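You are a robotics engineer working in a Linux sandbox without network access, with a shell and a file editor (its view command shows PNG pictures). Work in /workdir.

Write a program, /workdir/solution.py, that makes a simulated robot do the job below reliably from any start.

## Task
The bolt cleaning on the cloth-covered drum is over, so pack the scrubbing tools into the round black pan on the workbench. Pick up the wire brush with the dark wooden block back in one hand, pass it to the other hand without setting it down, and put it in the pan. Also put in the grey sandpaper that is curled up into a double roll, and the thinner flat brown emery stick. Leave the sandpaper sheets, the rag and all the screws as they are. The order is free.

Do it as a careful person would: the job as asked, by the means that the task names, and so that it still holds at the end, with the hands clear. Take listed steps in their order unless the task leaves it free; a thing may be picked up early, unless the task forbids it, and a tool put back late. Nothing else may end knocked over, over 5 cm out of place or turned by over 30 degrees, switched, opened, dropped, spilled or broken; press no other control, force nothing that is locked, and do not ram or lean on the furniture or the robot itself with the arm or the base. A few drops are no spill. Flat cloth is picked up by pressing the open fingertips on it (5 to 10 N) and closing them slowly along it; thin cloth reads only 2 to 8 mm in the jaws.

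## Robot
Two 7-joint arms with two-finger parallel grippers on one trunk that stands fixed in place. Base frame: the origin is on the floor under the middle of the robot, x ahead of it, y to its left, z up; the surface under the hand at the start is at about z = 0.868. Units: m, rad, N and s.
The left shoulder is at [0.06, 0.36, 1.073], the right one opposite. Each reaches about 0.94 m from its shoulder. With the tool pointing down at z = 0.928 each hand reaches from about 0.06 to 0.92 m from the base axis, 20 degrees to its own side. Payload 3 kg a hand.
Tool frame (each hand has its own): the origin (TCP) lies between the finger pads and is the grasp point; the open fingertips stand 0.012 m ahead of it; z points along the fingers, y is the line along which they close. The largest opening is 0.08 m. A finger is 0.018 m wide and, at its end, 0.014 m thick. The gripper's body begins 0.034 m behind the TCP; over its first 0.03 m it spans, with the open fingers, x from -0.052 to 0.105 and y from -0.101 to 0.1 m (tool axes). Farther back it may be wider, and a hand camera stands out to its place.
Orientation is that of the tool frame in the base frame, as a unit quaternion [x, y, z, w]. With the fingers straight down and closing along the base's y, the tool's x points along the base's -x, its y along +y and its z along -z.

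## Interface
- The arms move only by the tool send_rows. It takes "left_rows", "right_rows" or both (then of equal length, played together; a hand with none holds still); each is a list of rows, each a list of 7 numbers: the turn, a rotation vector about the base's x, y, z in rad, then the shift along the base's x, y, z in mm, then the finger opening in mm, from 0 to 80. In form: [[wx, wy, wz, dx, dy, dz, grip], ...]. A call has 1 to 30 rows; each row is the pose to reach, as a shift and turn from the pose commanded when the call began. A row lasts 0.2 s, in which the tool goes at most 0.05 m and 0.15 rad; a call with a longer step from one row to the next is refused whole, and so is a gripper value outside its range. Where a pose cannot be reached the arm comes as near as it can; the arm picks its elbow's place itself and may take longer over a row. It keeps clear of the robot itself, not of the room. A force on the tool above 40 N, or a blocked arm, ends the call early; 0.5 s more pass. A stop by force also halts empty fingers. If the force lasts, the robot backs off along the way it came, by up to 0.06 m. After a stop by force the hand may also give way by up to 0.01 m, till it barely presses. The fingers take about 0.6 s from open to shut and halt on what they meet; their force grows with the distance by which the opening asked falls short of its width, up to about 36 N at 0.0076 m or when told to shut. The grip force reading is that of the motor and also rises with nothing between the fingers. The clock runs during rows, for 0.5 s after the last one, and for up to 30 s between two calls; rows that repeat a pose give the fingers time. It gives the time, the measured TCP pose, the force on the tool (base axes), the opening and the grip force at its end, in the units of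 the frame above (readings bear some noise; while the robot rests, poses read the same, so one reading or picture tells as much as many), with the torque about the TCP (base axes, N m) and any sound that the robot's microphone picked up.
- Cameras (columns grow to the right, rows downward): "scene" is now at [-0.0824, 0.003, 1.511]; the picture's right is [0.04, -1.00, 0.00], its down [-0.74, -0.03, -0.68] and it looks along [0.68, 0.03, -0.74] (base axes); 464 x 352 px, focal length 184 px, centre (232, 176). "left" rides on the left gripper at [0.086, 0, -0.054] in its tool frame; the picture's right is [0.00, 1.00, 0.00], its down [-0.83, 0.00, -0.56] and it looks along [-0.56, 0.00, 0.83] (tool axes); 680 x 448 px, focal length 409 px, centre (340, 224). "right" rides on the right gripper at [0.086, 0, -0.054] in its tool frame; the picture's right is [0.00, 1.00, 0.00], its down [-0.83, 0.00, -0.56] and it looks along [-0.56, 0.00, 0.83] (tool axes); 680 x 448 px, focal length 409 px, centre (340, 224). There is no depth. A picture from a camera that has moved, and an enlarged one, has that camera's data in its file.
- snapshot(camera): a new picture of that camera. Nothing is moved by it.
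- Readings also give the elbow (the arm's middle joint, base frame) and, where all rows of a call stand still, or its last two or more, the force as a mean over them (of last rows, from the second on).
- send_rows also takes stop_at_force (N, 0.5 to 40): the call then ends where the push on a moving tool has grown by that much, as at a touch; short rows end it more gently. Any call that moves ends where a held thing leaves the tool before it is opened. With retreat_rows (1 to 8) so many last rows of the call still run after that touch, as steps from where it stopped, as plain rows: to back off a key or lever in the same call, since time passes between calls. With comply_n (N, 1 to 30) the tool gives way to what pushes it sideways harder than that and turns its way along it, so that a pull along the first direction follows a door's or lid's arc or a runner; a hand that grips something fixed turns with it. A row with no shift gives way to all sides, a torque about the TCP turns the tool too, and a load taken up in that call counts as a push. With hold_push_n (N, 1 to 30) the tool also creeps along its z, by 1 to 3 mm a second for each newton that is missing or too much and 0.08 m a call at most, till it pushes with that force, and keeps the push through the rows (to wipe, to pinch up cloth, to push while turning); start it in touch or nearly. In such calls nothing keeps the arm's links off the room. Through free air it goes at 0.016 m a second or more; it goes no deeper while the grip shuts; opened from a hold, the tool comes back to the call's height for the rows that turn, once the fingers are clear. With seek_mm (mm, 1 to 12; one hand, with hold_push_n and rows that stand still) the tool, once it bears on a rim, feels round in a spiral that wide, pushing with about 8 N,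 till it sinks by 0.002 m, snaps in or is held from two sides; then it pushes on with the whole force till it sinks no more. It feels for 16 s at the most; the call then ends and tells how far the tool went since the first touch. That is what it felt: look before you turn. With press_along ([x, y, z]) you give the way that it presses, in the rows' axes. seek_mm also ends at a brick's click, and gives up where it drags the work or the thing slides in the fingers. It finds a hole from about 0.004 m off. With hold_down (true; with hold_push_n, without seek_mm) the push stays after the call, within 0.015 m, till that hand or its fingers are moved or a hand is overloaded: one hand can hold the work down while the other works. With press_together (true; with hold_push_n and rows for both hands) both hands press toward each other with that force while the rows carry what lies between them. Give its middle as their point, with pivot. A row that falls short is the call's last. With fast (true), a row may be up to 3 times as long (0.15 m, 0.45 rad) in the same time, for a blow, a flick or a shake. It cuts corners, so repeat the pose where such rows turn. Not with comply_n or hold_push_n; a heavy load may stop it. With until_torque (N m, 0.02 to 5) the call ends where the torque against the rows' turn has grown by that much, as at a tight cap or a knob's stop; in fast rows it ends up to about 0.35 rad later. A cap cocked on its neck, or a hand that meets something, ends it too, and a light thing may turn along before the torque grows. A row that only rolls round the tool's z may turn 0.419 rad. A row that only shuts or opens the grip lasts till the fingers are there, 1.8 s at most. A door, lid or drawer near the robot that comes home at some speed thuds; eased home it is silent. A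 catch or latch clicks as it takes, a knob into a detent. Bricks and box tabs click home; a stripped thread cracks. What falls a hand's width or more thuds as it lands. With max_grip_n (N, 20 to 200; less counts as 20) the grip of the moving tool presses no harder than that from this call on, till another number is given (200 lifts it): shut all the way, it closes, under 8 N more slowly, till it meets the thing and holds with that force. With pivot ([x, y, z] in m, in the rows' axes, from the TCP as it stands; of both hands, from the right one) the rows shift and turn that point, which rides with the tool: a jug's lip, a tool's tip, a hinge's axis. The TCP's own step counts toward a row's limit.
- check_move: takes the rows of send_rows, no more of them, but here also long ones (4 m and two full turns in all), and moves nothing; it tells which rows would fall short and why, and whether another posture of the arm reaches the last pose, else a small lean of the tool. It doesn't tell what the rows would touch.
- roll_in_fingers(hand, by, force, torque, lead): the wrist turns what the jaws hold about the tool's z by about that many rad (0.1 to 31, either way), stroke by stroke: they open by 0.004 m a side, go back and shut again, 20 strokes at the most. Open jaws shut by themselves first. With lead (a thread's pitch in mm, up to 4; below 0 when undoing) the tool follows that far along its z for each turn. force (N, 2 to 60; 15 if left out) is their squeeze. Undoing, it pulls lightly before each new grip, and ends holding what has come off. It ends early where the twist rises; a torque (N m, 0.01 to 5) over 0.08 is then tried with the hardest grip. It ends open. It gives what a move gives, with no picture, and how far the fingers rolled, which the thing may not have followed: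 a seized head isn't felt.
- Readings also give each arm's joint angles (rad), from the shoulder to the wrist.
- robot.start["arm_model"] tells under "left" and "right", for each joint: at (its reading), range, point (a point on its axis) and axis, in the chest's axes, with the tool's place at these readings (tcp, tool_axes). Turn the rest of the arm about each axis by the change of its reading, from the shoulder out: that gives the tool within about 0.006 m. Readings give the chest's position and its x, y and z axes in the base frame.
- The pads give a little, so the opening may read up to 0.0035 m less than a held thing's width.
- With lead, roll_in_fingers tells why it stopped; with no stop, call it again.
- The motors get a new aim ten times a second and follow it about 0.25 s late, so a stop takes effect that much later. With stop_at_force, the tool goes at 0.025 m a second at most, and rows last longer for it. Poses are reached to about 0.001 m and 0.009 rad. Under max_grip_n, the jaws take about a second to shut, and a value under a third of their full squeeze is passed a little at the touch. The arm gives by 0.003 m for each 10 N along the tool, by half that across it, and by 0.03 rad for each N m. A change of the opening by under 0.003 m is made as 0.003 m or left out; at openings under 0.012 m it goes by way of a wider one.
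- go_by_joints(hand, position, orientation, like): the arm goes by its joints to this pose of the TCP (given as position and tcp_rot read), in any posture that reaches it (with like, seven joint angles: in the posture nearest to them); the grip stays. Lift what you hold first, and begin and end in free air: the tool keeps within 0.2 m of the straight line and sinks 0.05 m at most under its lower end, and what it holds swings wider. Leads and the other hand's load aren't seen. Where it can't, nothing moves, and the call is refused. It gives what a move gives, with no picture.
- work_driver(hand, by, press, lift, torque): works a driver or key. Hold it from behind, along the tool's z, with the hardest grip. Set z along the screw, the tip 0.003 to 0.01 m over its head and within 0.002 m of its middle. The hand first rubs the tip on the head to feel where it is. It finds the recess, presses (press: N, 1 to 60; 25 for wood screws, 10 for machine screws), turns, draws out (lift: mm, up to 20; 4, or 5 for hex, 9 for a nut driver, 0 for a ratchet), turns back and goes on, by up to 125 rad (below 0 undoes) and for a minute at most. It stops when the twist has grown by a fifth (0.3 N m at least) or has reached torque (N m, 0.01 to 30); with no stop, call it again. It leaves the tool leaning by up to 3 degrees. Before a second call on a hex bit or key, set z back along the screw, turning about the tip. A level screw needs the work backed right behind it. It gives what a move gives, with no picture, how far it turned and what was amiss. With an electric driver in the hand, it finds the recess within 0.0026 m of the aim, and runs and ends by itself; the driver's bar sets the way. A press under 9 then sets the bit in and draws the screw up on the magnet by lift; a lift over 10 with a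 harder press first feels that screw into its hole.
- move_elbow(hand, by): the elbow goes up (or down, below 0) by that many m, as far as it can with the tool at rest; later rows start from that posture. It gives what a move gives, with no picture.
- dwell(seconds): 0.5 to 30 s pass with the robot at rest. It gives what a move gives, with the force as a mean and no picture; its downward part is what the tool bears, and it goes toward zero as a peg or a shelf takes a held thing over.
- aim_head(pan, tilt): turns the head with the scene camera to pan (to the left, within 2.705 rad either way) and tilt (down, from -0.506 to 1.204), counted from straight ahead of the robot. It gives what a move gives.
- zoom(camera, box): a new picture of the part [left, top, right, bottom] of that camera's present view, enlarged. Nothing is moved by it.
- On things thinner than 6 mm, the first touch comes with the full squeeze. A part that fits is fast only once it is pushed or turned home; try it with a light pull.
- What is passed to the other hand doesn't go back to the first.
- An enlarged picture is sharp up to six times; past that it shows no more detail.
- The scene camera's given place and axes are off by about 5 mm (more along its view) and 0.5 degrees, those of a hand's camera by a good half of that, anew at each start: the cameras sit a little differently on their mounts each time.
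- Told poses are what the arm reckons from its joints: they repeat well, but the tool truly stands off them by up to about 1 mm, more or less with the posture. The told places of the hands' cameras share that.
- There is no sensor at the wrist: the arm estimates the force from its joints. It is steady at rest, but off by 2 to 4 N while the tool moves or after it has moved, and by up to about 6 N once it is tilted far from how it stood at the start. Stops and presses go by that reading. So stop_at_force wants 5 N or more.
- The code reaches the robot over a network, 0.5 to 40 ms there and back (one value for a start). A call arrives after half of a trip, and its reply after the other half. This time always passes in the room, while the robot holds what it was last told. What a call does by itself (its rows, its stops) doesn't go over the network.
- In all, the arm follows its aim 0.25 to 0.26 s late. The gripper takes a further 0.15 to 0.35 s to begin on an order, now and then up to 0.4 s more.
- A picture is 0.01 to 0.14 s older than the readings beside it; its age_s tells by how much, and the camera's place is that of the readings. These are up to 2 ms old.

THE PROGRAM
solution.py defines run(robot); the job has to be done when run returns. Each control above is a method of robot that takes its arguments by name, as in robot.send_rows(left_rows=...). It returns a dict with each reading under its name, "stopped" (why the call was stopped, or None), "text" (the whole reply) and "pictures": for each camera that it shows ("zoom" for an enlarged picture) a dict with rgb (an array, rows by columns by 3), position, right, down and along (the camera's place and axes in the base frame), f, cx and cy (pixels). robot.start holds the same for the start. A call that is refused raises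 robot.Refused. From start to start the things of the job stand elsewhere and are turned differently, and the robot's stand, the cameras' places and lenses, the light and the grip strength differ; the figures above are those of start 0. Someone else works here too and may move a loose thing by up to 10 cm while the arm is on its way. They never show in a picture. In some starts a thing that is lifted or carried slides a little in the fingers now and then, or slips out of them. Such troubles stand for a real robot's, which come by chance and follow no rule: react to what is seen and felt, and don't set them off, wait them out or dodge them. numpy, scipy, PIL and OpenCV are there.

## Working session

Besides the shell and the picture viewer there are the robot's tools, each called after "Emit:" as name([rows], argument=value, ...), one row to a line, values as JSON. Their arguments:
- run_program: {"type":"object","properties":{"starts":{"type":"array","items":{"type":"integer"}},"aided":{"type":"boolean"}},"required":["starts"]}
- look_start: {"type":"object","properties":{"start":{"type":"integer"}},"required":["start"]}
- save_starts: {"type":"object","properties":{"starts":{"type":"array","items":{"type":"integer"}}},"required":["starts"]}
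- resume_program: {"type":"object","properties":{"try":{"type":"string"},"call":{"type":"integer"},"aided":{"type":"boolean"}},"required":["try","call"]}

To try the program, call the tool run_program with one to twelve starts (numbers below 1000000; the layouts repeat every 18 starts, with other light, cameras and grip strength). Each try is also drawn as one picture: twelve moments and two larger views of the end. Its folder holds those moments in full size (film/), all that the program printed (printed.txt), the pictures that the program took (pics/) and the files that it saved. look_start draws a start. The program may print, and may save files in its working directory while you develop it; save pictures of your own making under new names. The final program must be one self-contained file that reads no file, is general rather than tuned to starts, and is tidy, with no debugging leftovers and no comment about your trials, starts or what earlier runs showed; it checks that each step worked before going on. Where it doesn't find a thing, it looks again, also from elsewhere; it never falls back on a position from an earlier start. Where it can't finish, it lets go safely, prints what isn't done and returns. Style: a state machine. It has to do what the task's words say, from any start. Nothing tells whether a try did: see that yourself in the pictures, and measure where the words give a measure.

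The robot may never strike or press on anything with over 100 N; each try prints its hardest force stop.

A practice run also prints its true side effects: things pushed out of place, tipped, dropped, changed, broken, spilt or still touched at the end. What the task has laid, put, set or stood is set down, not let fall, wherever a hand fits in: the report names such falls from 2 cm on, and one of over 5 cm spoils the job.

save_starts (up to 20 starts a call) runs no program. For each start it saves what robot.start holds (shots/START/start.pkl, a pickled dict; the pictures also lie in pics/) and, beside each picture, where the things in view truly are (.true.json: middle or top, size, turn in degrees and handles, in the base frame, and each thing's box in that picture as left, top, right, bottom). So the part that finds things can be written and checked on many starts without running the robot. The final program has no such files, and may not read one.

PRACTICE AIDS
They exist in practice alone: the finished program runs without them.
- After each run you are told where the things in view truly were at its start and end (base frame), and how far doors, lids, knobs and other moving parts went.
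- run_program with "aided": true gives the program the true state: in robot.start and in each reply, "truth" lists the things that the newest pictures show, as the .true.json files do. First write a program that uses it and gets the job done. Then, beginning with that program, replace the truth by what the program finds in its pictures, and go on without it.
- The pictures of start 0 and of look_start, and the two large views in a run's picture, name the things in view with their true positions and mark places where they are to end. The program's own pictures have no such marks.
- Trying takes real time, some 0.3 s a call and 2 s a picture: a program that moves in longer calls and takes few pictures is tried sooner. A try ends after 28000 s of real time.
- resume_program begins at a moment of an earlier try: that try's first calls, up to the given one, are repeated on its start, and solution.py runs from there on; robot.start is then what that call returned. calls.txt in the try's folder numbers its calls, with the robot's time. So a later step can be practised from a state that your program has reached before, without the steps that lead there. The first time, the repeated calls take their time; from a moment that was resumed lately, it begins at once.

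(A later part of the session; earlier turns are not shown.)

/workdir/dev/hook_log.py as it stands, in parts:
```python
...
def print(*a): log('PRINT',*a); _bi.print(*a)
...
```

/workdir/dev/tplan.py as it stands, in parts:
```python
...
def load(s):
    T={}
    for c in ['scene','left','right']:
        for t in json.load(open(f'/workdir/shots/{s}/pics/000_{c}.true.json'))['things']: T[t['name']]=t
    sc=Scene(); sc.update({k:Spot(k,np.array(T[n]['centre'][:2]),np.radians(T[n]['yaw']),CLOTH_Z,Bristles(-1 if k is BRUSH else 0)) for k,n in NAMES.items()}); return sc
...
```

Emit:
run_program(starts=[1000,1001,1002,1003,1004,1005,1006,1007,1008])

```text
start 1000: the program ran to its end; ended at 139 s after 84 calls; force stops 0; side effects: none; picture: runs/036_start1000/film.png
truly, at the start (base frame, m): wire brush middle [0.695, -0.203, 0.893], turned 5.0 degrees; black drain pan middle [0.711, 0.139, 0.901], turned 10.0 degrees; curled sandpaper roll middle [0.367, -0.224, 0.877], turned 20.0 degrees; rolled emery stick middle [0.679, -0.093, 0.874], turned 178.0 degrees; orange fine sandpaper middle [0.523, -0.275, 0.872], its own corners [[0.568, -0.306, 0.869], [0.553, -0.223, 0.869], [0.49, -0.225, 0.888], [0.519, -0.357, 0.872]], 100% lying open; grey polishing rag middle [0.582, -0.258, 0.881], its own corners [[0.597, -0.316, 0.871], [0.638, -0.241, 0.875], [0.532, -0.24, 0.873], [0.552, -0.297, 0.878]], 99% lying open; flange bolt middle [0.537, -0.212, 0.874], turned 165.0 degrees; cast alloy bracket middle [0.578, -0.214, 0.878], turned 147.0 degrees; printed cover cloth middle [0.537, -0.291, 0.87], its own corners [[0.764, -0.496, 0.868], [0.764, -0.092, 0.869], [0.294, -0.108, 0.826], [0.348, -0.527, 0.834]], 95% lying open; threaded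 rod middle [0.564, -0.274, 0.871], turned 21.0 degrees; hex bolt middle [0.496, -0.336, 0.872], turned 38.0 degrees; long bolt middle [0.486, -0.343, 0.872], turned -150.0 degrees; hex bolt middle [0.473, -0.349, 0.873], turned -175.0 degrees; pan head screw middle [0.505, -0.359, 0.872], turned 44.0 degrees; yellow paper scrap middle [0.581, -0.182, 0.869], its own corners [[0.586, -0.197, 0.869], [0.597, -0.182, 0.869], [0.575, -0.168, 0.869], [0.567, -0.181, 0.869]], 100% lying open; pan head screw middle [0.484, -0.371, 0.875], turned 98.0 degrees
truly, at the end (base frame, m): wire brush middle [0.713, 0.149, 0.902], turned -20.0 degrees; black drain pan middle [0.709, 0.138, 0.901], turned 10.0 degrees; curled sandpaper roll middle [0.695, 0.095, 0.88], turned -21.0 degrees; rolled emery stick middle [0.719, 0.182, 0.877], turned 161.0 degrees; polish tin lid middle [0.658, 0.478, 0.889], turned 89.0 degrees; polish tin middle [0.658, 0.478, 0.878], turned 89.0 degrees; long bolt middle [0.684, -0.43, 0.874], turned 25.0 degrees; grease tin lid middle [0.641, 0.353, 0.889], turned 89.0 degrees; square screw tub middle [0.585, -0.441, 0.898], turned 94.0 degrees; grey sandpaper strip middle [0.725, -0.379, 0.869], its own corners [[0.784, -0.382, 0.874], [0.76, -0.336, 0.869], [0.664, -0.379, 0.869], [0.689, -0.421, 0.869]], 100% lying open; tan sandpaper strip middle [0.735, -0.402, 0.869], its own corners [[0.773, -0.401, 0.872], [0.767, -0.371, 0.869], [0.694, -0.404, 0.869], [0.706, -0.434, 0.869]], 100% lying open; worn grey sandpaper middle [0.636, -0.309, 0.869], its own corners [[0.708, -0.312, 0.869], [0.683, -0.25, 0.869], [0.57, -0.311, 0.869], [0.582, -0.365, 0.869]], 100% lying open; grease tin middle [0.641, 0.353, 0.878], turned 89.0 degrees; steel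 wash pan middle [0.73, 0.612, 0.898], turned 89.0 degrees; nylon chain guide middle [0.744, 0.34, 0.877], turned 169.0 degrees; grey polishing rag middle [0.582, -0.258, 0.881], its own corners [[0.597, -0.316, 0.871], [0.638, -0.24, 0.873], [0.532, -0.24, 0.873], [0.552, -0.297, 0.878]], 100% lying open
The emery stick is in the pan.
The sandpaper roll is in the pan.
The wire brush is in the pan.

start 1001: the program ran to its end; ended at 139 s after 82 calls; force stops 0; side effects: none; picture: runs/036_start1001/film.png
truly, at the start (base frame, m): wire brush middle [0.764, -0.179, 0.893], turned 11.0 degrees; black drain pan middle [0.788, 0.143, 0.901], turned -51.0 degrees; curled sandpaper roll middle [0.592, -0.077, 0.878], turned 65.0 degrees; rolled emery stick middle [0.737, -0.071, 0.874], turned -176.0 degrees; grease tin lid middle [0.654, 0.369, 0.889], turned 95.0 degrees; red trim screw middle [0.473, -0.333, 0.873], turned 115.0 degrees; flange bolt middle [0.472, -0.35, 0.876], turned 67.0 degrees; brake pad pin middle [0.436, -0.309, 0.872], turned 163.0 degrees; pan head screw middle [0.491, -0.369, 0.88], turned 37.0 degrees; pan head screw middle [0.472, -0.361, 0.878], turned -125.0 degrees; fairing screw middle [0.451, -0.337, 0.875], turned 93.0 degrees; long bolt middle [0.496, -0.355, 0.873], turned 45.0 degrees; pan head screw middle [0.49, -0.357, 0.872], turned 56.0 degrees; flange bolt middle [0.469, -0.359, 0.874], turned 129.0 degrees; grease tin middle [0.654, 0.369, 0.878], turned 95.0 degrees; fairing screw middle [0.455, -0.358, 0.876], turned 101.0 degrees
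truly, at the end (base frame, m): wire brush middle [0.788, 0.137, 0.903], turned 173.0 degrees; black drain pan middle [0.788, 0.144, 0.901], turned -51.0 degrees; curled sandpaper roll middle [0.78, 0.099, 0.881], turned 170.0 degrees; rolled emery stick middle [0.795, 0.201, 0.877], turned 172.0 degrees; polish tin lid middle [0.659, 0.495, 0.889], turned 95.0 degrees; square screw tub middle [0.679, -0.427, 0.898], turned 100.0 degrees; polish tin middle [0.659, 0.495, 0.878], turned 95.0 degrees; grease tin lid middle [0.654, 0.369, 0.889], turned 95.0 degrees; long bolt middle [0.776, -0.406, 0.874], turned 31.0 degrees; grease tin middle [0.654, 0.369, 0.878], turned 95.0 degrees; worn grey sandpaper middle [0.716, -0.291, 0.869], its own corners [[0.788, -0.286, 0.869], [0.757, -0.227, 0.869], [0.651, -0.299, 0.869], [0.668, -0.352, 0.869]], 100% lying open; grey polishing rag middle [0.657, -0.246, 0.881], its own corners [[0.678, -0.302, 0.871], [0.711, -0.222, 0.874], [0.606, -0.233, 0.873], [0.631, -0.287, 0.878]], 100% lying open; printed cover cloth middle [0.616, -0.283, 0.87], its own corners [[0.863, -0.464, 0.868], [0.823, -0.06, 0.869], [0.356, -0.125, 0.826], [0.452, -0.536, 0.834]], 95% lying open; nylon chain guide middle [0.759, 0.366, 0.877], turned 175.0 degrees; steel wash pan middle [0.717, 0.635, 0.898], turned 95.0 degrees; orange fine sandpaper middle [0.6, -0.268, 0.872], its own corners [[0.648, -0.294, 0.869], [0.625, -0.213, 0.869], [0.563, -0.222, 0.888], [0.604, -0.35, 0.872]], 100% lying open
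The emery stick is in the pan.
The sandpaper roll is in the pan.
The wire brush is in the pan.

start 1002: the program ran to its end; ended at 151 s after 79 calls; force stops 0; side effects: none; picture: runs/036_start1002/film.png
truly, at the start (base frame, m): wire brush middle [0.748, -0.229, 0.893], turned 5.0 degrees; black drain pan middle [0.877, 0.064, 0.901], turned 127.0 degrees; curled sandpaper roll middle [0.537, -0.131, 0.877], turned -140.0 degrees; rolled emery stick middle [0.732, -0.119, 0.874], turned 178.0 degrees; red trim screw middle [0.444, -0.353, 0.873], turned 109.0 degrees; brake pad pin middle [0.409, -0.325, 0.872], turned 157.0 degrees; flange bolt middle [0.441, -0.37, 0.876], turned 61.0 degrees; pan head screw middle [0.439, -0.38, 0.878], turned -131.0 degrees; fairing screw middle [0.421, -0.355, 0.875], turned 87.0 degrees; pan head screw middle [0.458, -0.39, 0.88], turned 31.0 degrees; flange bolt middle [0.437, -0.378, 0.874], turned 124.0 degrees; fairing screw middle [0.423, -0.376, 0.876], turned 95.0 degrees; long bolt middle [0.464, -0.377, 0.873], turned 40.0 degrees; pan head screw middle [0.457, -0.379, 0.872], turned 50.0 degrees; flange bolt middle [0.423, -0.394, 0.874], turned -103.0 degrees; flange bolt middle [0.45, -0.397, 0.874], turned -4.0 degrees
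truly, at the end (base frame, m): wire brush middle [0.878, 0.072, 0.901], turned -7.0 degrees; black drain pan middle [0.877, 0.062, 0.901], turned 128.0 degrees; curled sandpaper roll middle [0.867, 0.021, 0.88], turned 165.0 degrees; rolled emery stick middle [0.892, 0.109, 0.877], turned 165.0 degrees; grease tin lid middle [0.694, 0.327, 0.889], turned 89.0 degrees; polish tin lid middle [0.711, 0.452, 0.889], turned 89.0 degrees; square screw tub middle [0.639, -0.467, 0.898], turned 94.0 degrees; grease tin middle [0.694, 0.327, 0.878], turned 89.0 degrees; polish tin middle [0.711, 0.452, 0.878], turned 89.0 degrees; worn grey sandpaper middle [0.689, -0.335, 0.869], its own corners [[0.762, -0.337, 0.869], [0.737, -0.276, 0.869], [0.624, -0.337, 0.869], [0.635, -0.391, 0.869]], 100% lying open; grey polishing rag middle [0.635, -0.284, 0.881], its own corners [[0.65, -0.342, 0.871], [0.691, -0.266, 0.873], [0.585, -0.266, 0.873], [0.605, -0.323, 0.878]], 100% lying open; long bolt middle [0.738, -0.456, 0.874], turned 25.0 degrees; grey sandpaper strip middle [0.778, -0.405, 0.869], its own corners [[0.838, -0.408, 0.874], [0.814, -0.362, 0.869], [0.718, -0.405, 0.869], [0.742, -0.447, 0.869]], 100% lying open; printed cover cloth middle [0.591, -0.317, 0.87], its own corners [[0.818, -0.522, 0.868], [0.819, -0.117, 0.868], [0.348, -0.134, 0.826], [0.402, -0.553, 0.834]], 95% lying open; tan sandpaper strip middle [0.789, -0.428, 0.869], its own corners [[0.827, -0.427, 0.872], [0.821, -0.397, 0.869], [0.748, -0.43, 0.869], [0.76, -0.46, 0.869]], 100% lying open; orange fine sandpaper middle [0.576, -0.301, 0.872], its own corners [[0.621, -0.332, 0.869], [0.607, -0.249, 0.869], [0.544, -0.251, 0.888], [0.572, -0.383, 0.872]], 100% lying open
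The emery stick is in the pan.
The sandpaper roll is in the pan.
The wire brush is in the pan.

start 1003: the program ran to its end; ended at 133 s after 82 calls; force stops 0; side effects: none; picture: runs/036_start1003/film.png
truly, at the start (base frame, m): wire brush middle [0.667, -0.212, 0.893], turned 4.0 degrees; black drain pan middle [0.749, 0.121, 0.901], turned 107.0 degrees; curled sandpaper roll middle [0.525, -0.112, 0.877], turned -34.0 degrees; rolled emery stick middle [0.653, -0.101, 0.874], turned 177.0 degrees; grey polishing rag middle [0.553, -0.265, 0.881], its own corners [[0.566, -0.323, 0.871], [0.609, -0.248, 0.875], [0.503, -0.246, 0.873], [0.522, -0.303, 0.878]], 99% lying open; threaded rod middle [0.534, -0.28, 0.871], turned 20.0 degrees; orange fine sandpaper middle [0.493, -0.28, 0.872], its own corners [[0.537, -0.312, 0.869], [0.525, -0.228, 0.869], [0.462, -0.229, 0.888], [0.487, -0.362, 0.872]], 100% lying open; cast alloy bracket middle [0.55, -0.221, 0.878], turned 146.0 degrees; printed cover cloth middle [0.508, -0.297, 0.87], its own corners [[0.73, -0.506, 0.868], [0.739, -0.102, 0.869], [0.268, -0.108, 0.825], [0.313, -0.528, 0.834]], 95% lying open; flange bolt middle [0.509, -0.217, 0.874], turned 163.0 degrees; worn grey sandpaper middle [0.606, -0.317, 0.869], its own corners [[0.678, -0.32, 0.869], [0.654, -0.258, 0.869], [0.54, -0.317, 0.869], [0.55, -0.371, 0.869]], 100% lying open; pan head screw middle [0.474, -0.364, 0.872], turned 43.0 degrees; yellow paper scrap middle [0.554, -0.188, 0.869], its own corners [[0.558, -0.203, 0.869], [0.57, -0.189, 0.869], [0.547, -0.175, 0.869], [0.54, -0.187, 0.869]], 100% lying open; clip nut middle [0.472, -0.382, 0.871], turned 136.0 degrees; grease tin lid middle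 [0.624, 0.346, 0.889], turned 88.0 degrees; square screw tub middle [0.552, -0.447, 0.898], turned 93.0 degrees
truly, at the end (base frame, m): wire brush middle [0.75, 0.131, 0.903], turned -17.0 degrees; black drain pan middle [0.746, 0.121, 0.901], turned 107.0 degrees; curled sandpaper roll middle [0.763, 0.165, 0.881], turned -18.0 degrees; rolled emery stick middle [0.727, 0.077, 0.877], turned 161.0 degrees; polish tin lid middle [0.644, 0.47, 0.889], turned 88.0 degrees; polish tin middle [0.644, 0.47, 0.878], turned 88.0 degrees; grey sandpaper strip middle [0.693, -0.389, 0.869], its own corners [[0.753, -0.393, 0.874], [0.729, -0.346, 0.869], [0.633, -0.387, 0.869], [0.656, -0.429, 0.869]], 100% lying open; grease tin lid middle [0.624, 0.346, 0.889], turned 88.0 degrees; long bolt middle [0.651, -0.438, 0.874], turned 24.0 degrees; tan sandpaper strip middle [0.703, -0.412, 0.869], its own corners [[0.741, -0.411, 0.872], [0.736, -0.381, 0.869], [0.662, -0.412, 0.869], [0.674, -0.443, 0.869]], 100% lying open; grease tin middle [0.624, 0.346, 0.878], turned 88.0 degrees; worn grey sandpaper middle [0.606, -0.317, 0.869], its own corners [[0.678, -0.32, 0.869], [0.654, -0.259, 0.869], [0.54, -0.317, 0.869], [0.55, -0.371, 0.869]], 100% lying open; square screw tub middle [0.552, -0.447, 0.898], turned 93.0 degrees; nylon chain guide middle [0.728, 0.33, 0.877], turned 168.0 degrees; steel wash pan middle [0.719, 0.602, 0.898], turned 88.0 degrees; grey polishing rag middle [0.553, -0.265, 0.881], its own corners [[0.566, -0.323, 0.871], [0.609, -0.248, 0.873], [0.503, -0.246, 0.873], [0.522, -0.303, 0.878]], 100% lying open
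The emery stick is in the pan.
The sandpaper roll is in the pan.
The wire brush is in the pan.

start 1004: the program ran to its end; ended at 130 s after 82 calls; force stops 0; side effects: none; picture: runs/036_start1004/film.png
truly, at the start (base frame, m): wire brush middle [0.649, -0.207, 0.893], turned 3.0 degrees; black drain pan middle [0.76, 0.1, 0.901], turned -80.0 degrees; curled sandpaper roll middle [0.445, -0.098, 0.877], turned 102.0 degrees; rolled emery stick middle [0.637, -0.097, 0.874], turned 176.0 degrees; grey polishing rag middle [0.533, -0.258, 0.881], its own corners [[0.546, -0.317, 0.871], [0.59, -0.242, 0.875], [0.484, -0.238, 0.873], [0.502, -0.295, 0.878]], 99% lying open; cast alloy bracket middle [0.531, -0.214, 0.878], turned 145.0 degrees; worn grey sandpaper middle [0.585, -0.311, 0.869], its own corners [[0.657, -0.316, 0.869], [0.635, -0.254, 0.869], [0.52, -0.31, 0.869], [0.529, -0.365, 0.869]], 100% lying open; printed cover cloth middle [0.488, -0.289, 0.87], its own corners [[0.706, -0.503, 0.868], [0.723, -0.099, 0.869], [0.252, -0.096, 0.825], [0.289, -0.516, 0.834]], 95% lying open; yellow paper scrap middle [0.536, -0.182, 0.869], its own corners [[0.54, -0.197, 0.869], [0.552, -0.183, 0.869], [0.53, -0.168, 0.869], [0.522, -0.18, 0.869]], 100% lying open; orange fine sandpaper middle [0.474, -0.272, 0.872], its own corners [[0.517, -0.305, 0.869], [0.506, -0.221, 0.869], [0.443, -0.221, 0.888], [0.466, -0.354, 0.872]], 100% lying open; square screw tub middle [0.529, -0.44, 0.898], turned 92.0 degrees; grey sandpaper strip middle [0.671, -0.385, 0.869], its own corners [[0.731, -0.39, 0.874], [0.708, -0.343, 0.869], [0.611, -0.382, 0.869], [0.634, -0.424, 0.869]], 100% lying open; long bolt middle [0.629, -0.434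, 0.874], turned 23.0 degrees; tan sandpaper strip middle [0.681, -0.408, 0.869], its own corners [[0.719, -0.408, 0.872], [0.714, -0.378, 0.869], [0.64, -0.408, 0.869], [0.651, -0.438, 0.869]], 100% lying open; grease tin lid middle [0.617, 0.351, 0.889], turned 87.0 degrees; grease tin middle [0.617, 0.351, 0.878], turned 87.0 degrees
truly, at the end (base frame, m): wire brush middle [0.759, 0.108, 0.9], turned -13.0 degrees; black drain pan middle [0.757, 0.101, 0.901], turned -80.0 degrees; curled sandpaper roll middle [0.737, 0.059, 0.88], turned 158.0 degrees; rolled emery stick middle [0.774, 0.145, 0.877], turned 159.0 degrees; polish tin lid middle [0.639, 0.475, 0.889], turned 87.0 degrees; grease tin lid middle [0.617, 0.351, 0.889], turned 87.0 degrees; grey sandpaper strip middle [0.671, -0.385, 0.869], its own corners [[0.731, -0.39, 0.873], [0.708, -0.343, 0.869], [0.611, -0.382, 0.869], [0.634, -0.424, 0.869]], 100% lying open; tan sandpaper strip middle [0.681, -0.408, 0.869], its own corners [[0.719, -0.408, 0.872], [0.714, -0.378, 0.869], [0.64, -0.408, 0.869], [0.651, -0.438, 0.869]], 100% lying open; long bolt middle [0.629, -0.434, 0.874], turned 23.0 degrees; nylon chain guide middle [0.72, 0.333, 0.877], turned 167.0 degrees; worn grey sandpaper middle [0.585, -0.311, 0.869], its own corners [[0.657, -0.316, 0.869], [0.635, -0.254, 0.869], [0.52, -0.31, 0.869], [0.529, -0.365, 0.869]], 100% lying open; square screw tub middle [0.529, -0.44, 0.898], turned 92.0 degrees; alloy brake lever middle [0.834, 0.421, 0.874], turned 95.0 degrees; steel wash pan middle [0.717, 0.606, 0.898], turned 87.0 degrees; grey polishing rag middle [0.533, -0.258, 0.881], its own corners [[0.546, -0.317, 0.871], [0.59, -0.242, 0.874], [0.484, -0.238, 0.873], [0.502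, -0.295, 0.878]], 100% lying open; printed cover cloth middle [0.488, -0.289, 0.87], its own corners [[0.706, -0.503, 0.868], [0.725, -0.097, 0.872], [0.252, -0.096, 0.826], [0.289, -0.516, 0.834]], 95% lying open
The emery stick is in the pan.
The sandpaper roll is in the pan.
The wire brush is in the pan.

start 1005: the program ran to its end; ended at 125 s after 79 calls; force stops 0; side effects: none; picture: runs/036_start1005/film.png
truly, at the start (base frame, m): wire brush middle [0.738, -0.085, 0.893], turned 10.0 degrees; black drain pan middle [0.807, 0.217, 0.901], turned 109.0 degrees; curled sandpaper roll middle [0.513, -0.061, 0.877], turned 150.0 degrees; rolled emery stick middle [0.712, 0.023, 0.874], turned -176.0 degrees; pan head screw middle [0.463, -0.272, 0.88], turned 36.0 degrees; flange bolt middle [0.522, -0.299, 0.877], turned 41.0 degrees; flange bolt middle [0.512, -0.269, 0.873], turned -90.0 degrees; pan head screw middle [0.497, -0.311, 0.88], turned 92.0 degrees; pan head screw middle [0.444, -0.263, 0.878], turned -125.0 degrees; hex bolt middle [0.53, -0.251, 0.873], turned -170.0 degrees; flange bolt middle [0.486, -0.278, 0.873], turned 137.0 degrees; long bolt middle [0.468, -0.258, 0.873], turned 45.0 degrees; long bolt middle [0.482, -0.296, 0.876], turned 113.0 degrees; pan head screw middle [0.543, -0.271, 0.875], turned 103.0 degrees; flange bolt middle [0.468, -0.277, 0.873], turned 82.0 degrees; long bolt middle [0.521, -0.278, 0.872], turned -95.0 degrees
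truly, at the end (base frame, m): wire brush middle [0.804, 0.225, 0.901], turned -3.0 degrees; black drain pan middle [0.804, 0.216, 0.901], turned 109.0 degrees; curled sandpaper roll middle [0.793, 0.17, 0.88], turned 170.0 degrees; rolled emery stick middle [0.807, 0.266, 0.877], turned 169.0 degrees; polish tin lid middle [0.64, 0.59, 0.889], turned 94.0 degrees; square screw tub middle [0.65, -0.331, 0.898], turned 99.0 degrees; grease tin lid middle [0.634, 0.464, 0.889], turned 94.0 degrees; polish tin middle [0.64, 0.59, 0.878], turned 94.0 degrees; grease tin middle [0.634, 0.464, 0.878], turned 94.0 degrees; long bolt middle [0.748, -0.312, 0.874], turned 30.0 degrees; nylon chain guide middle [0.738, 0.46, 0.877], turned 174.0 degrees; alloy brake lever middle [0.84, 0.562, 0.874], turned 102.0 degrees; tan sandpaper strip middle [0.796, -0.28, 0.869], its own corners [[0.834, -0.275, 0.872], [0.825, -0.246, 0.869], [0.755, -0.285, 0.869], [0.77, -0.314, 0.869]], 100% lying open; steel wash pan middle [0.699, 0.73, 0.898], turned 94.0 degrees; grey sandpaper strip middle [0.783, -0.258, 0.869], its own corners [[0.843, -0.256, 0.873], [0.815, -0.211, 0.869], [0.724, -0.263, 0.869], [0.752, -0.302, 0.869]], 100% lying open; worn grey sandpaper middle [0.689, -0.196, 0.869], its own corners [[0.761, -0.192, 0.869], [0.731, -0.133, 0.869], [0.624, -0.204, 0.869], [0.64, -0.256, 0.869]], 100% lying open
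The emery stick is in the pan.
The sandpaper roll is in the pan.
The wire brush is in the pan.

start 1006: the program ran to its end; ended at 159 s after 83 calls; force stops 0; side effects: none; picture: runs/036_start1006/film.png
truly, at the start (base frame, m): wire brush middle [0.759, -0.254, 0.893], turned 5.0 degrees; black drain pan middle [0.81, 0.055, 0.901], turned -112.0 degrees; curled sandpaper roll middle [0.534, -0.179, 0.877], turned 122.0 degrees; rolled emery stick middle [0.743, -0.144, 0.874], turned 178.0 degrees; orange fine sandpaper middle [0.586, -0.324, 0.872], its own corners [[0.631, -0.356, 0.869], [0.617, -0.273, 0.869], [0.554, -0.275, 0.888], [0.581, -0.407, 0.872]], 100% lying open; grey polishing rag middle [0.645, -0.309, 0.881], its own corners [[0.66, -0.367, 0.871], [0.701, -0.291, 0.875], [0.595, -0.29, 0.873], [0.615, -0.347, 0.878]], 99% lying open; flange bolt middle [0.601, -0.262, 0.874], turned 164.0 degrees; printed cover cloth middle [0.601, -0.341, 0.87], its own corners [[0.826, -0.547, 0.868], [0.829, -0.143, 0.869], [0.359, -0.156, 0.826], [0.41, -0.576, 0.834]], 95% lying open; hex bolt middle [0.559, -0.386, 0.872], turned 38.0 degrees; threaded rod middle [0.627, -0.324, 0.871], turned 21.0 degrees; cast alloy bracket middle [0.641, -0.265, 0.878], turned 147.0 degrees; long bolt middle [0.549, -0.392, 0.872], turned -150.0 degrees; hex bolt middle [0.536, -0.399, 0.873], turned -175.0 degrees; pan head screw middle [0.568, -0.409, 0.872], turned 43.0 degrees; pan head screw middle [0.546, -0.421, 0.875], turned 98.0 degrees; flange bolt middle [0.516, -0.416, 0.873], turned -96.0 degrees
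truly, at the end (base frame, m): wire brush middle [0.812, 0.069, 0.899], turned -9.0 degrees; black drain pan middle [0.809, 0.054, 0.901], turned -112.0 degrees; curled sandpaper roll middle [0.8, 0.01, 0.88], turned 167.0 degrees; rolled emery stick middle [0.827, 0.104, 0.877], turned 165.0 degrees; polish tin lid middle [0.725, 0.428, 0.889], turned 89.0 degrees; grease tin lid middle [0.707, 0.303, 0.889], turned 89.0 degrees; polish tin middle [0.725, 0.428, 0.878], turned 89.0 degrees; grey polishing rag middle [0.645, -0.309, 0.881], its own corners [[0.66, -0.367, 0.871], [0.701, -0.291, 0.873], [0.595, -0.29, 0.873], [0.615, -0.347, 0.878]], 100% lying open; worn grey sandpaper middle [0.699, -0.36, 0.869], its own corners [[0.771, -0.362, 0.869], [0.747, -0.301, 0.869], [0.633, -0.361, 0.869], [0.644, -0.415, 0.869]], 100% lying open; grease tin middle [0.707, 0.303, 0.878], turned 89.0 degrees; square screw tub middle [0.648, -0.491, 0.898], turned 94.0 degrees; printed cover cloth middle [0.601, -0.341, 0.87], its own corners [[0.826, -0.547, 0.868], [0.83, -0.142, 0.869], [0.359, -0.156, 0.826], [0.41, -0.576, 0.834]], 95% lying open; orange fine sandpaper middle [0.586, -0.324, 0.872], its own corners [[0.631, -0.356, 0.869], [0.617, -0.273, 0.869], [0.554, -0.275, 0.888], [0.581, -0.407, 0.872]], 100% lying open; long bolt middle [0.747, -0.481, 0.874], turned 25.0 degrees; cast alloy bracket middle [0.641, -0.265, 0.878], turned 147.0 degrees; grey sandpaper strip middle [0.787, -0.43, 0.869], its own corners [[0.847, -0.434, 0.874], [0.823, -0.387, 0.869], [0.727, -0.429, 0.869], [0.751, -0.471, 0.869]], 100% lying open
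The emery stick is in the pan.
The sandpaper roll is in the pan.
The wire brush is in the pan.

start 1007: the program ran to its end; ended at 141 s after 80 calls; force stops 0; side effects: none; picture: runs/036_start1007/film.png
truly, at the start (base frame, m): wire brush middle [0.826, -0.334, 0.893], turned 4.0 degrees; black drain pan middle [0.801, 0.014, 0.901], turned 88.0 degrees; curled sandpaper roll middle [0.524, -0.374, 0.877], turned 0.0 degrees; rolled emery stick middle [0.812, -0.224, 0.874], turned 177.0 degrees; brake pad pin middle [0.485, -0.425, 0.872], turned 156.0 degrees; fairing screw middle [0.496, -0.455, 0.875], turned 86.0 degrees; red trim screw middle [0.519, -0.453, 0.873], turned 109.0 degrees; flange bolt middle [0.516, -0.47, 0.876], turned 60.0 degrees; pan head screw middle [0.514, -0.481, 0.878], turned -132.0 degrees; fairing screw middle [0.498, -0.476, 0.876], turned 95.0 degrees; flange bolt middle [0.512, -0.479, 0.874], turned 123.0 degrees; pan head screw middle [0.533, -0.491, 0.88], turned 30.0 degrees; fairing screw middle [0.46, -0.493, 0.874], turned -142.0 degrees; long bolt middle [0.539, -0.477, 0.873], turned 39.0 degrees; flange bolt middle [0.498, -0.494, 0.874], turned -104.0 degrees; pan head screw middle [0.532, -0.479, 0.872], turned 49.0 degrees
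truly, at the end (base frame, m): wire brush middle [0.796, 0.007, 0.901], turned 156.0 degrees; black drain pan middle [0.799, 0.015, 0.901], turned 89.0 degrees; curled sandpaper roll middle [0.818, 0.057, 0.89], turned -19.0 degrees; rolled emery stick middle [0.822, 0.057, 0.877], turned 156.0 degrees; grey polishing rag middle [0.712, -0.388, 0.881], its own corners [[0.726, -0.446, 0.871], [0.768, -0.371, 0.873], [0.662, -0.369, 0.873], [0.681, -0.426, 0.878]], 100% lying open; cast alloy bracket middle [0.709, -0.344, 0.878], turned 146.0 degrees; flange bolt middle [0.668, -0.341, 0.874], turned 164.0 degrees; threaded rod middle [0.694, -0.403, 0.871], turned 30.0 degrees; orange fine sandpaper middle [0.653, -0.403, 0.872], its own corners [[0.697, -0.435, 0.869], [0.684, -0.352, 0.869], [0.621, -0.353, 0.888], [0.647, -0.485, 0.872]], 100% lying open; printed cover cloth middle [0.667, -0.42, 0.87], its own corners [[0.89, -0.629, 0.868], [0.898, -0.224, 0.868], [0.427, -0.233, 0.825], [0.474, -0.652, 0.834]], 95% lying open; polish tin lid middle [0.8, 0.347, 0.889], turned 88.0 degrees; yellow paper scrap middle [0.713, -0.312, 0.869], its own corners [[0.717, -0.326, 0.869], [0.729, -0.312, 0.869], [0.706, -0.298, 0.869], [0.699, -0.31, 0.869]], 100% lying open; hex bolt middle [0.625, -0.465, 0.872], turned 37.0 degrees; polish tin middle [0.8, 0.347, 0.878], turned 88.0 degrees; long bolt middle [0.615, -0.471, 0.872], turned -151.0 degrees; worn grey sandpaper middle [0.765, -0.44, 0.869], its own corners [[0.837, -0.443, 0.869], [0.814, -0.381, 0.869], [0.699, -0.44, 0.869], [0.71, -0.495, 0.869]], 100% lying open
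The emery stick is in the pan.
The sandpaper roll is in the pan.
The wire brush is in the pan.

start 1008: the program ran to its end; ended at 137 s after 80 calls; force stops 0; side effects: none; picture: runs/036_start1008/film.png
truly, at the start (base frame, m): wire brush middle [0.696, -0.099, 0.893], turned 2.0 degrees; black drain pan middle [0.775, 0.176, 0.901], turned -111.0 degrees; curled sandpaper roll middle [0.538, 0.002, 0.877], turned 177.0 degrees; rolled emery stick middle [0.685, 0.011, 0.874], turned 176.0 degrees; grey polishing rag middle [0.581, -0.15, 0.881], its own corners [[0.593, -0.208, 0.871], [0.637, -0.134, 0.875], [0.532, -0.13, 0.873], [0.549, -0.187, 0.878]], 99% lying open; printed cover cloth middle [0.535, -0.181, 0.87], its own corners [[0.752, -0.396, 0.868], [0.771, 0.009, 0.869], [0.3, 0.014, 0.825], [0.335, -0.407, 0.834]], 95% lying open; orange fine sandpaper middle [0.521, -0.163, 0.872], its own corners [[0.564, -0.197, 0.869], [0.554, -0.113, 0.869], [0.491, -0.112, 0.888], [0.513, -0.245, 0.872]], 100% lying open; threaded rod middle [0.562, -0.164, 0.871], turned 19.0 degrees; pan head screw middle [0.5, -0.247, 0.872], turned 41.0 degrees; square screw tub middle [0.576, -0.332, 0.898], turned 92.0 degrees; clip nut middle [0.497, -0.265, 0.871], turned 134.0 degrees; cast alloy bracket middle [0.579, -0.106, 0.878], turned 144.0 degrees; worn grey sandpaper middle [0.632, -0.203, 0.869], its own corners [[0.704, -0.209, 0.869], [0.682, -0.146, 0.869], [0.567, -0.202, 0.869], [0.576, -0.256, 0.869]], 100% lying open; flange bolt middle [0.538, -0.101, 0.874], turned 162.0 degrees; yellow paper scrap middle [0.584, -0.073, 0.869], its own corners [[0.587, -0.088, 0.869], [0.6, -0.074, 0.869], [0.578, -0.06, 0.869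], [0.57, -0.071, 0.869]], 100% lying open; long bolt middle [0.675, -0.326, 0.874], turned 22.0 degrees
truly, at the end (base frame, m): wire brush middle [0.78, 0.168, 0.901], turned -179.0 degrees; black drain pan middle [0.78, 0.177, 0.901], turned -111.0 degrees; curled sandpaper roll middle [0.786, 0.223, 0.881], turned 172.0 degrees; rolled emery stick middle [0.775, 0.126, 0.877], turned 172.0 degrees; grease tin lid middle [0.667, 0.459, 0.889], turned 87.0 degrees; polish tin lid middle [0.69, 0.583, 0.889], turned 87.0 degrees; long bolt middle [0.675, -0.326, 0.874], turned 22.0 degrees; square screw tub middle [0.576, -0.332, 0.898], turned 92.0 degrees; tan sandpaper strip middle [0.727, -0.301, 0.869], its own corners [[0.765, -0.301, 0.872], [0.761, -0.271, 0.869], [0.686, -0.3, 0.869], [0.697, -0.331, 0.869]], 100% lying open; nylon chain guide middle [0.77, 0.441, 0.877], turned 167.0 degrees; grey sandpaper strip middle [0.718, -0.277, 0.869], its own corners [[0.777, -0.283, 0.873], [0.755, -0.235, 0.869], [0.658, -0.274, 0.869], [0.68, -0.317, 0.869]], 100% lying open; worn grey sandpaper middle [0.632, -0.203, 0.869], its own corners [[0.704, -0.209, 0.869], [0.682, -0.146, 0.869], [0.567, -0.202, 0.869], [0.576, -0.256, 0.869]], 100% lying open; alloy brake lever middle [0.884, 0.528, 0.874], turned 94.0 degrees; steel wash pan middle [0.768, 0.713, 0.898], turned 87.0 degrees; grey polishing rag middle [0.581, -0.15, 0.881], its own corners [[0.593, -0.208, 0.871], [0.637, -0.134, 0.874], [0.532, -0.13, 0.873], [0.549, -0.187, 0.878]], 100% lying open; printed cover cloth middle [0.535, -0.181, 0.87], its own corners [[0.752, -0.396, 0.868], [0.771, 0.009, 0.869], [0.3, 0.014, 0.825], [0.335, -0.407, 0.834]], 95% lying open
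The emery stick is in the pan.
The sandpaper roll is in the pan.
The wire brush is in the pan.
```

```bash
cd /workdir && python - <<'E'
import glob,pickle
for run in sorted(glob.glob('runs/03[2-5]_start*')):
    last=None; out=[]
    for f in sorted(glob.glob(run+'/v*.pkl')):
        for t in pickle.load(open(f,'rb'))['all'] or []:
            if t['name']=='threaded rod':
                k=(t['yaw'],t['tilt'])
                if last is None or abs(k[0]-last[0])>3 or abs(k[1]-last[1])>6:
                    out.append(f"{f.split('/')[-1][:9]} {t['centre'][:2]} y{t['yaw']:.0f} t{t['tilt']}"); last=k; size=t['size']
    if len(out)>1: print(run[5:],size,' > '.join(out))
E
```

```text
032_start359 [0.004, 0.004, 0.13] v03_SURVE [0.694, -0.403] y21 t90 > v28_CHOOS [0.694, -0.403] y-2 t90
032_start360 [0.004, 0.004, 0.13] v01_SURVE [0.562, -0.164] y19 t90 > v17_SHOW_ [0.562, -0.164] y26 t90 > v18_CHOOS [0.562, -0.164] y31 t90 > v21_SHOW_ [0.562, -0.164] y-30 t90
032_start361 [0.004, 0.004, 0.13] v03_SURVE [0.601, -0.32] y23 t90 > v17_SHOW_ [0.601, -0.32] y41 t90
032_start363 [0.004, 0.004, 0.13] v03_APPRO [0.825, -0.212] y65 t90 > v15_SHOW_ [0.825, -0.212] y70 t90 > v16_CHOOS [0.825, -0.212] y65 t90
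032_start364 [0.004, 0.004, 0.13] v01_SURVE [0.543, -0.281] y22 t90 > v18_SHOW_ [0.543, -0.281] y38 t90 > v19_CHOOS [0.543, -0.282] y-16 t90 > v22_SHOW_ [0.543, -0.282] y-22 t90
032_start365 [0.004, 0.004, 0.13] v01_SURVE [0.606, -0.215] y29 t90 > v16_SHOW_ [0.606, -0.215] y39 t90 > v17_CHOOS [0.606, -0.215] y30 t90 > v21_CHOOS [0.606, -0.212] y-38 t90
032_start366 [0.004, 0.004, 0.13] v01_SURVE [0.584, -0.289] y27 t90 > v15_SHOW_ [0.584, -0.289] y53 t90
033_start365 [0.004, 0.004, 0.13] v01_SURVE [0.606, -0.215] y29 t90 > v16_SHOW_ [0.606, -0.215] y48 t90
033_start368 [0.004, 0.004, 0.13] v03_APPRO [0.543, -0.412] y19 t90 > v15_SHOW_ [0.542, -0.412] y31 t90 > v16_CHOOS [0.543, -0.412] y-46 t90 > v19_SHOW_ [0.543, -0.412] y-41 t90
033_start369 [0.004, 0.004, 0.13] v01_SURVE [0.593, -0.314] y18 t90 > v06_LIFT_ [0.593, -0.314] y14 t90 > v16_SHOW_ [0.593, -0.314] y47 t90 > v17_CHOOS [0.593, -0.314] y-49 t90
033_start372 [0.004, 0.004, 0.13] v03_APPRO [0.617, -0.3] y21 t90 > v05_LIFT_ [0.617, -0.3] y25 t90 > v15_CHOOS [0.617, -0.3] y-51 t90
033_start376 [0.004, 0.004, 0.13] v03_APPRO [0.627, -0.324] y21 t90 > v15_SHOW_ [0.627, -0.324] y32 t90
033_start377 [0.004, 0.004, 0.13] v05_SURVE [0.693, -0.404] y21 t90 > v26_SHOW_ [0.693, -0.404] y32 t90
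034_start365 [0.004, 0.004, 0.13] v01_SURVE [0.606, -0.215] y29 t90 > v20_SHOW_ [0.606, -0.215] y33 t90
034_start380 [0.004, 0.004, 0.13] v01_SURVE [0.535, -0.223] y24 t90 > v17_CHOOS [0.535, -0.223] y29 t90 > v20_SHOW_ [0.535, -0.223] y18 t90
034_start383 [0.004, 0.004, 0.13] v01_SURVE [0.606, -0.215] y29 t90 > v15_SHOW_ [0.606, -0.215] y-13 t90 > v16_CHOOS [0.606, -0.215] y-21 t90
035_start385 [0.004, 0.004, 0.13] v03_SURVE [0.564, -0.181] y19 t90 > v29_SHOW_ [0.564, -0.181] y28 t90
035_start387 [0.004, 0.004, 0.13] v01_SURVE [0.593, -0.315] y18 t90 > v28_SHOW_ [0.593, -0.315] y37 t90
035_start388 [0.004, 0.004, 0.13] v01_SURVE [0.564, -0.274] y21 t90 > v29_SHOW_ [0.564, -0.274] y-10 t90
035_start391 [0.004, 0.004, 0.13] v03_SURVE [0.534, -0.28] y20 t90 > v36_SHOW_ [0.534, -0.28] y46 t90
035_start393 [0.004, 0.004, 0.13] v03_SURVE [0.614, -0.167] y26 t90 > v32_APPRO [0.614, -0.168] y-55 t90
```

View /workdir/runs/036_start1007/film.png

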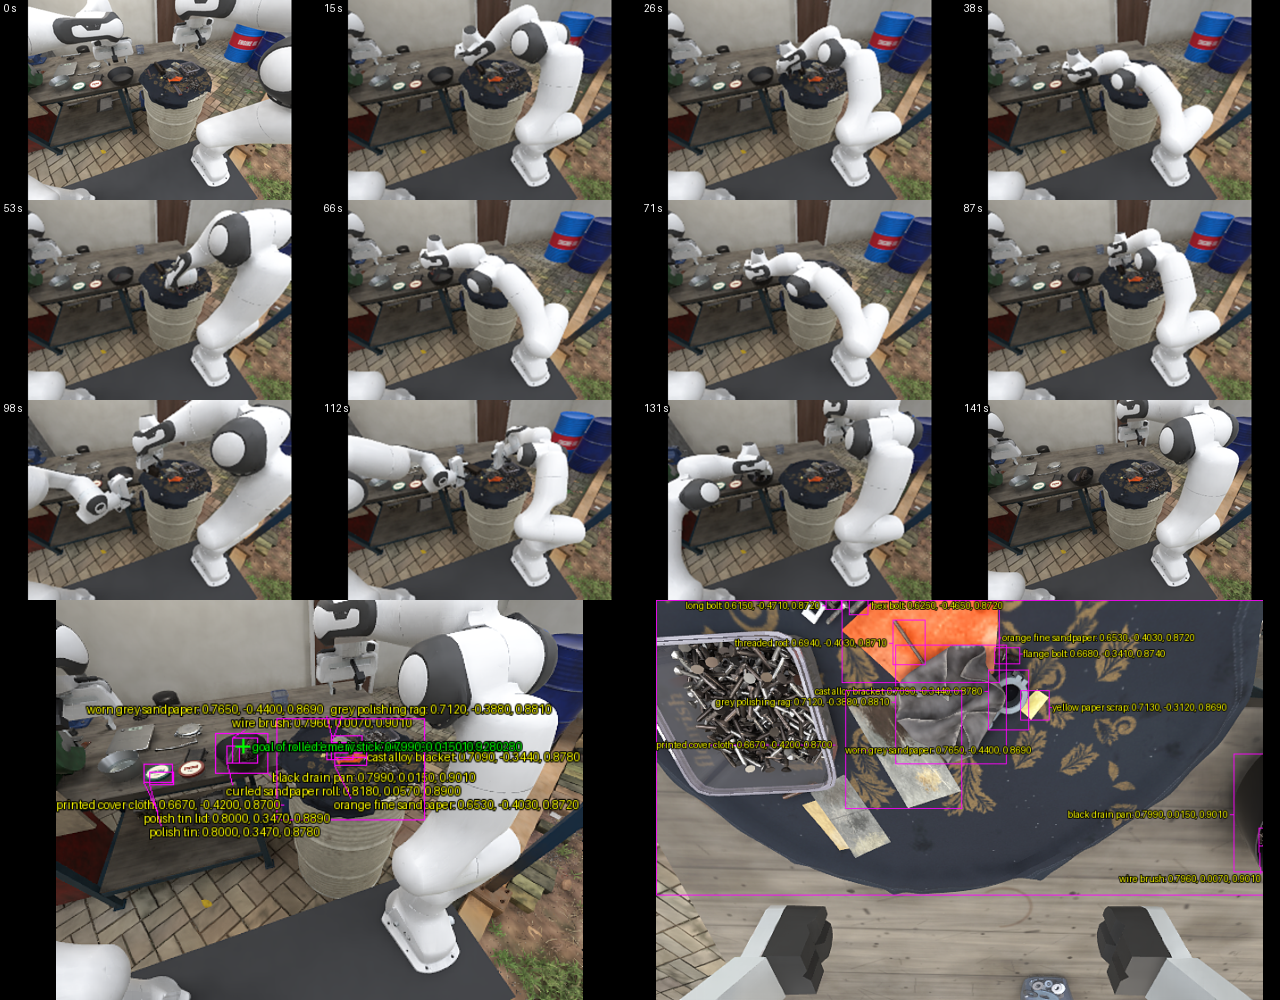

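```bash
cd /workdir && md5sum solution.py && wc -l solution.py && ls
```

```text
d0886b671a5be74ca5c92c73352ef0be  solution.py
1721 solution.py
__pycache__
build.sh
dev
pics
runs
shots
solution.py
start0
tmp
```

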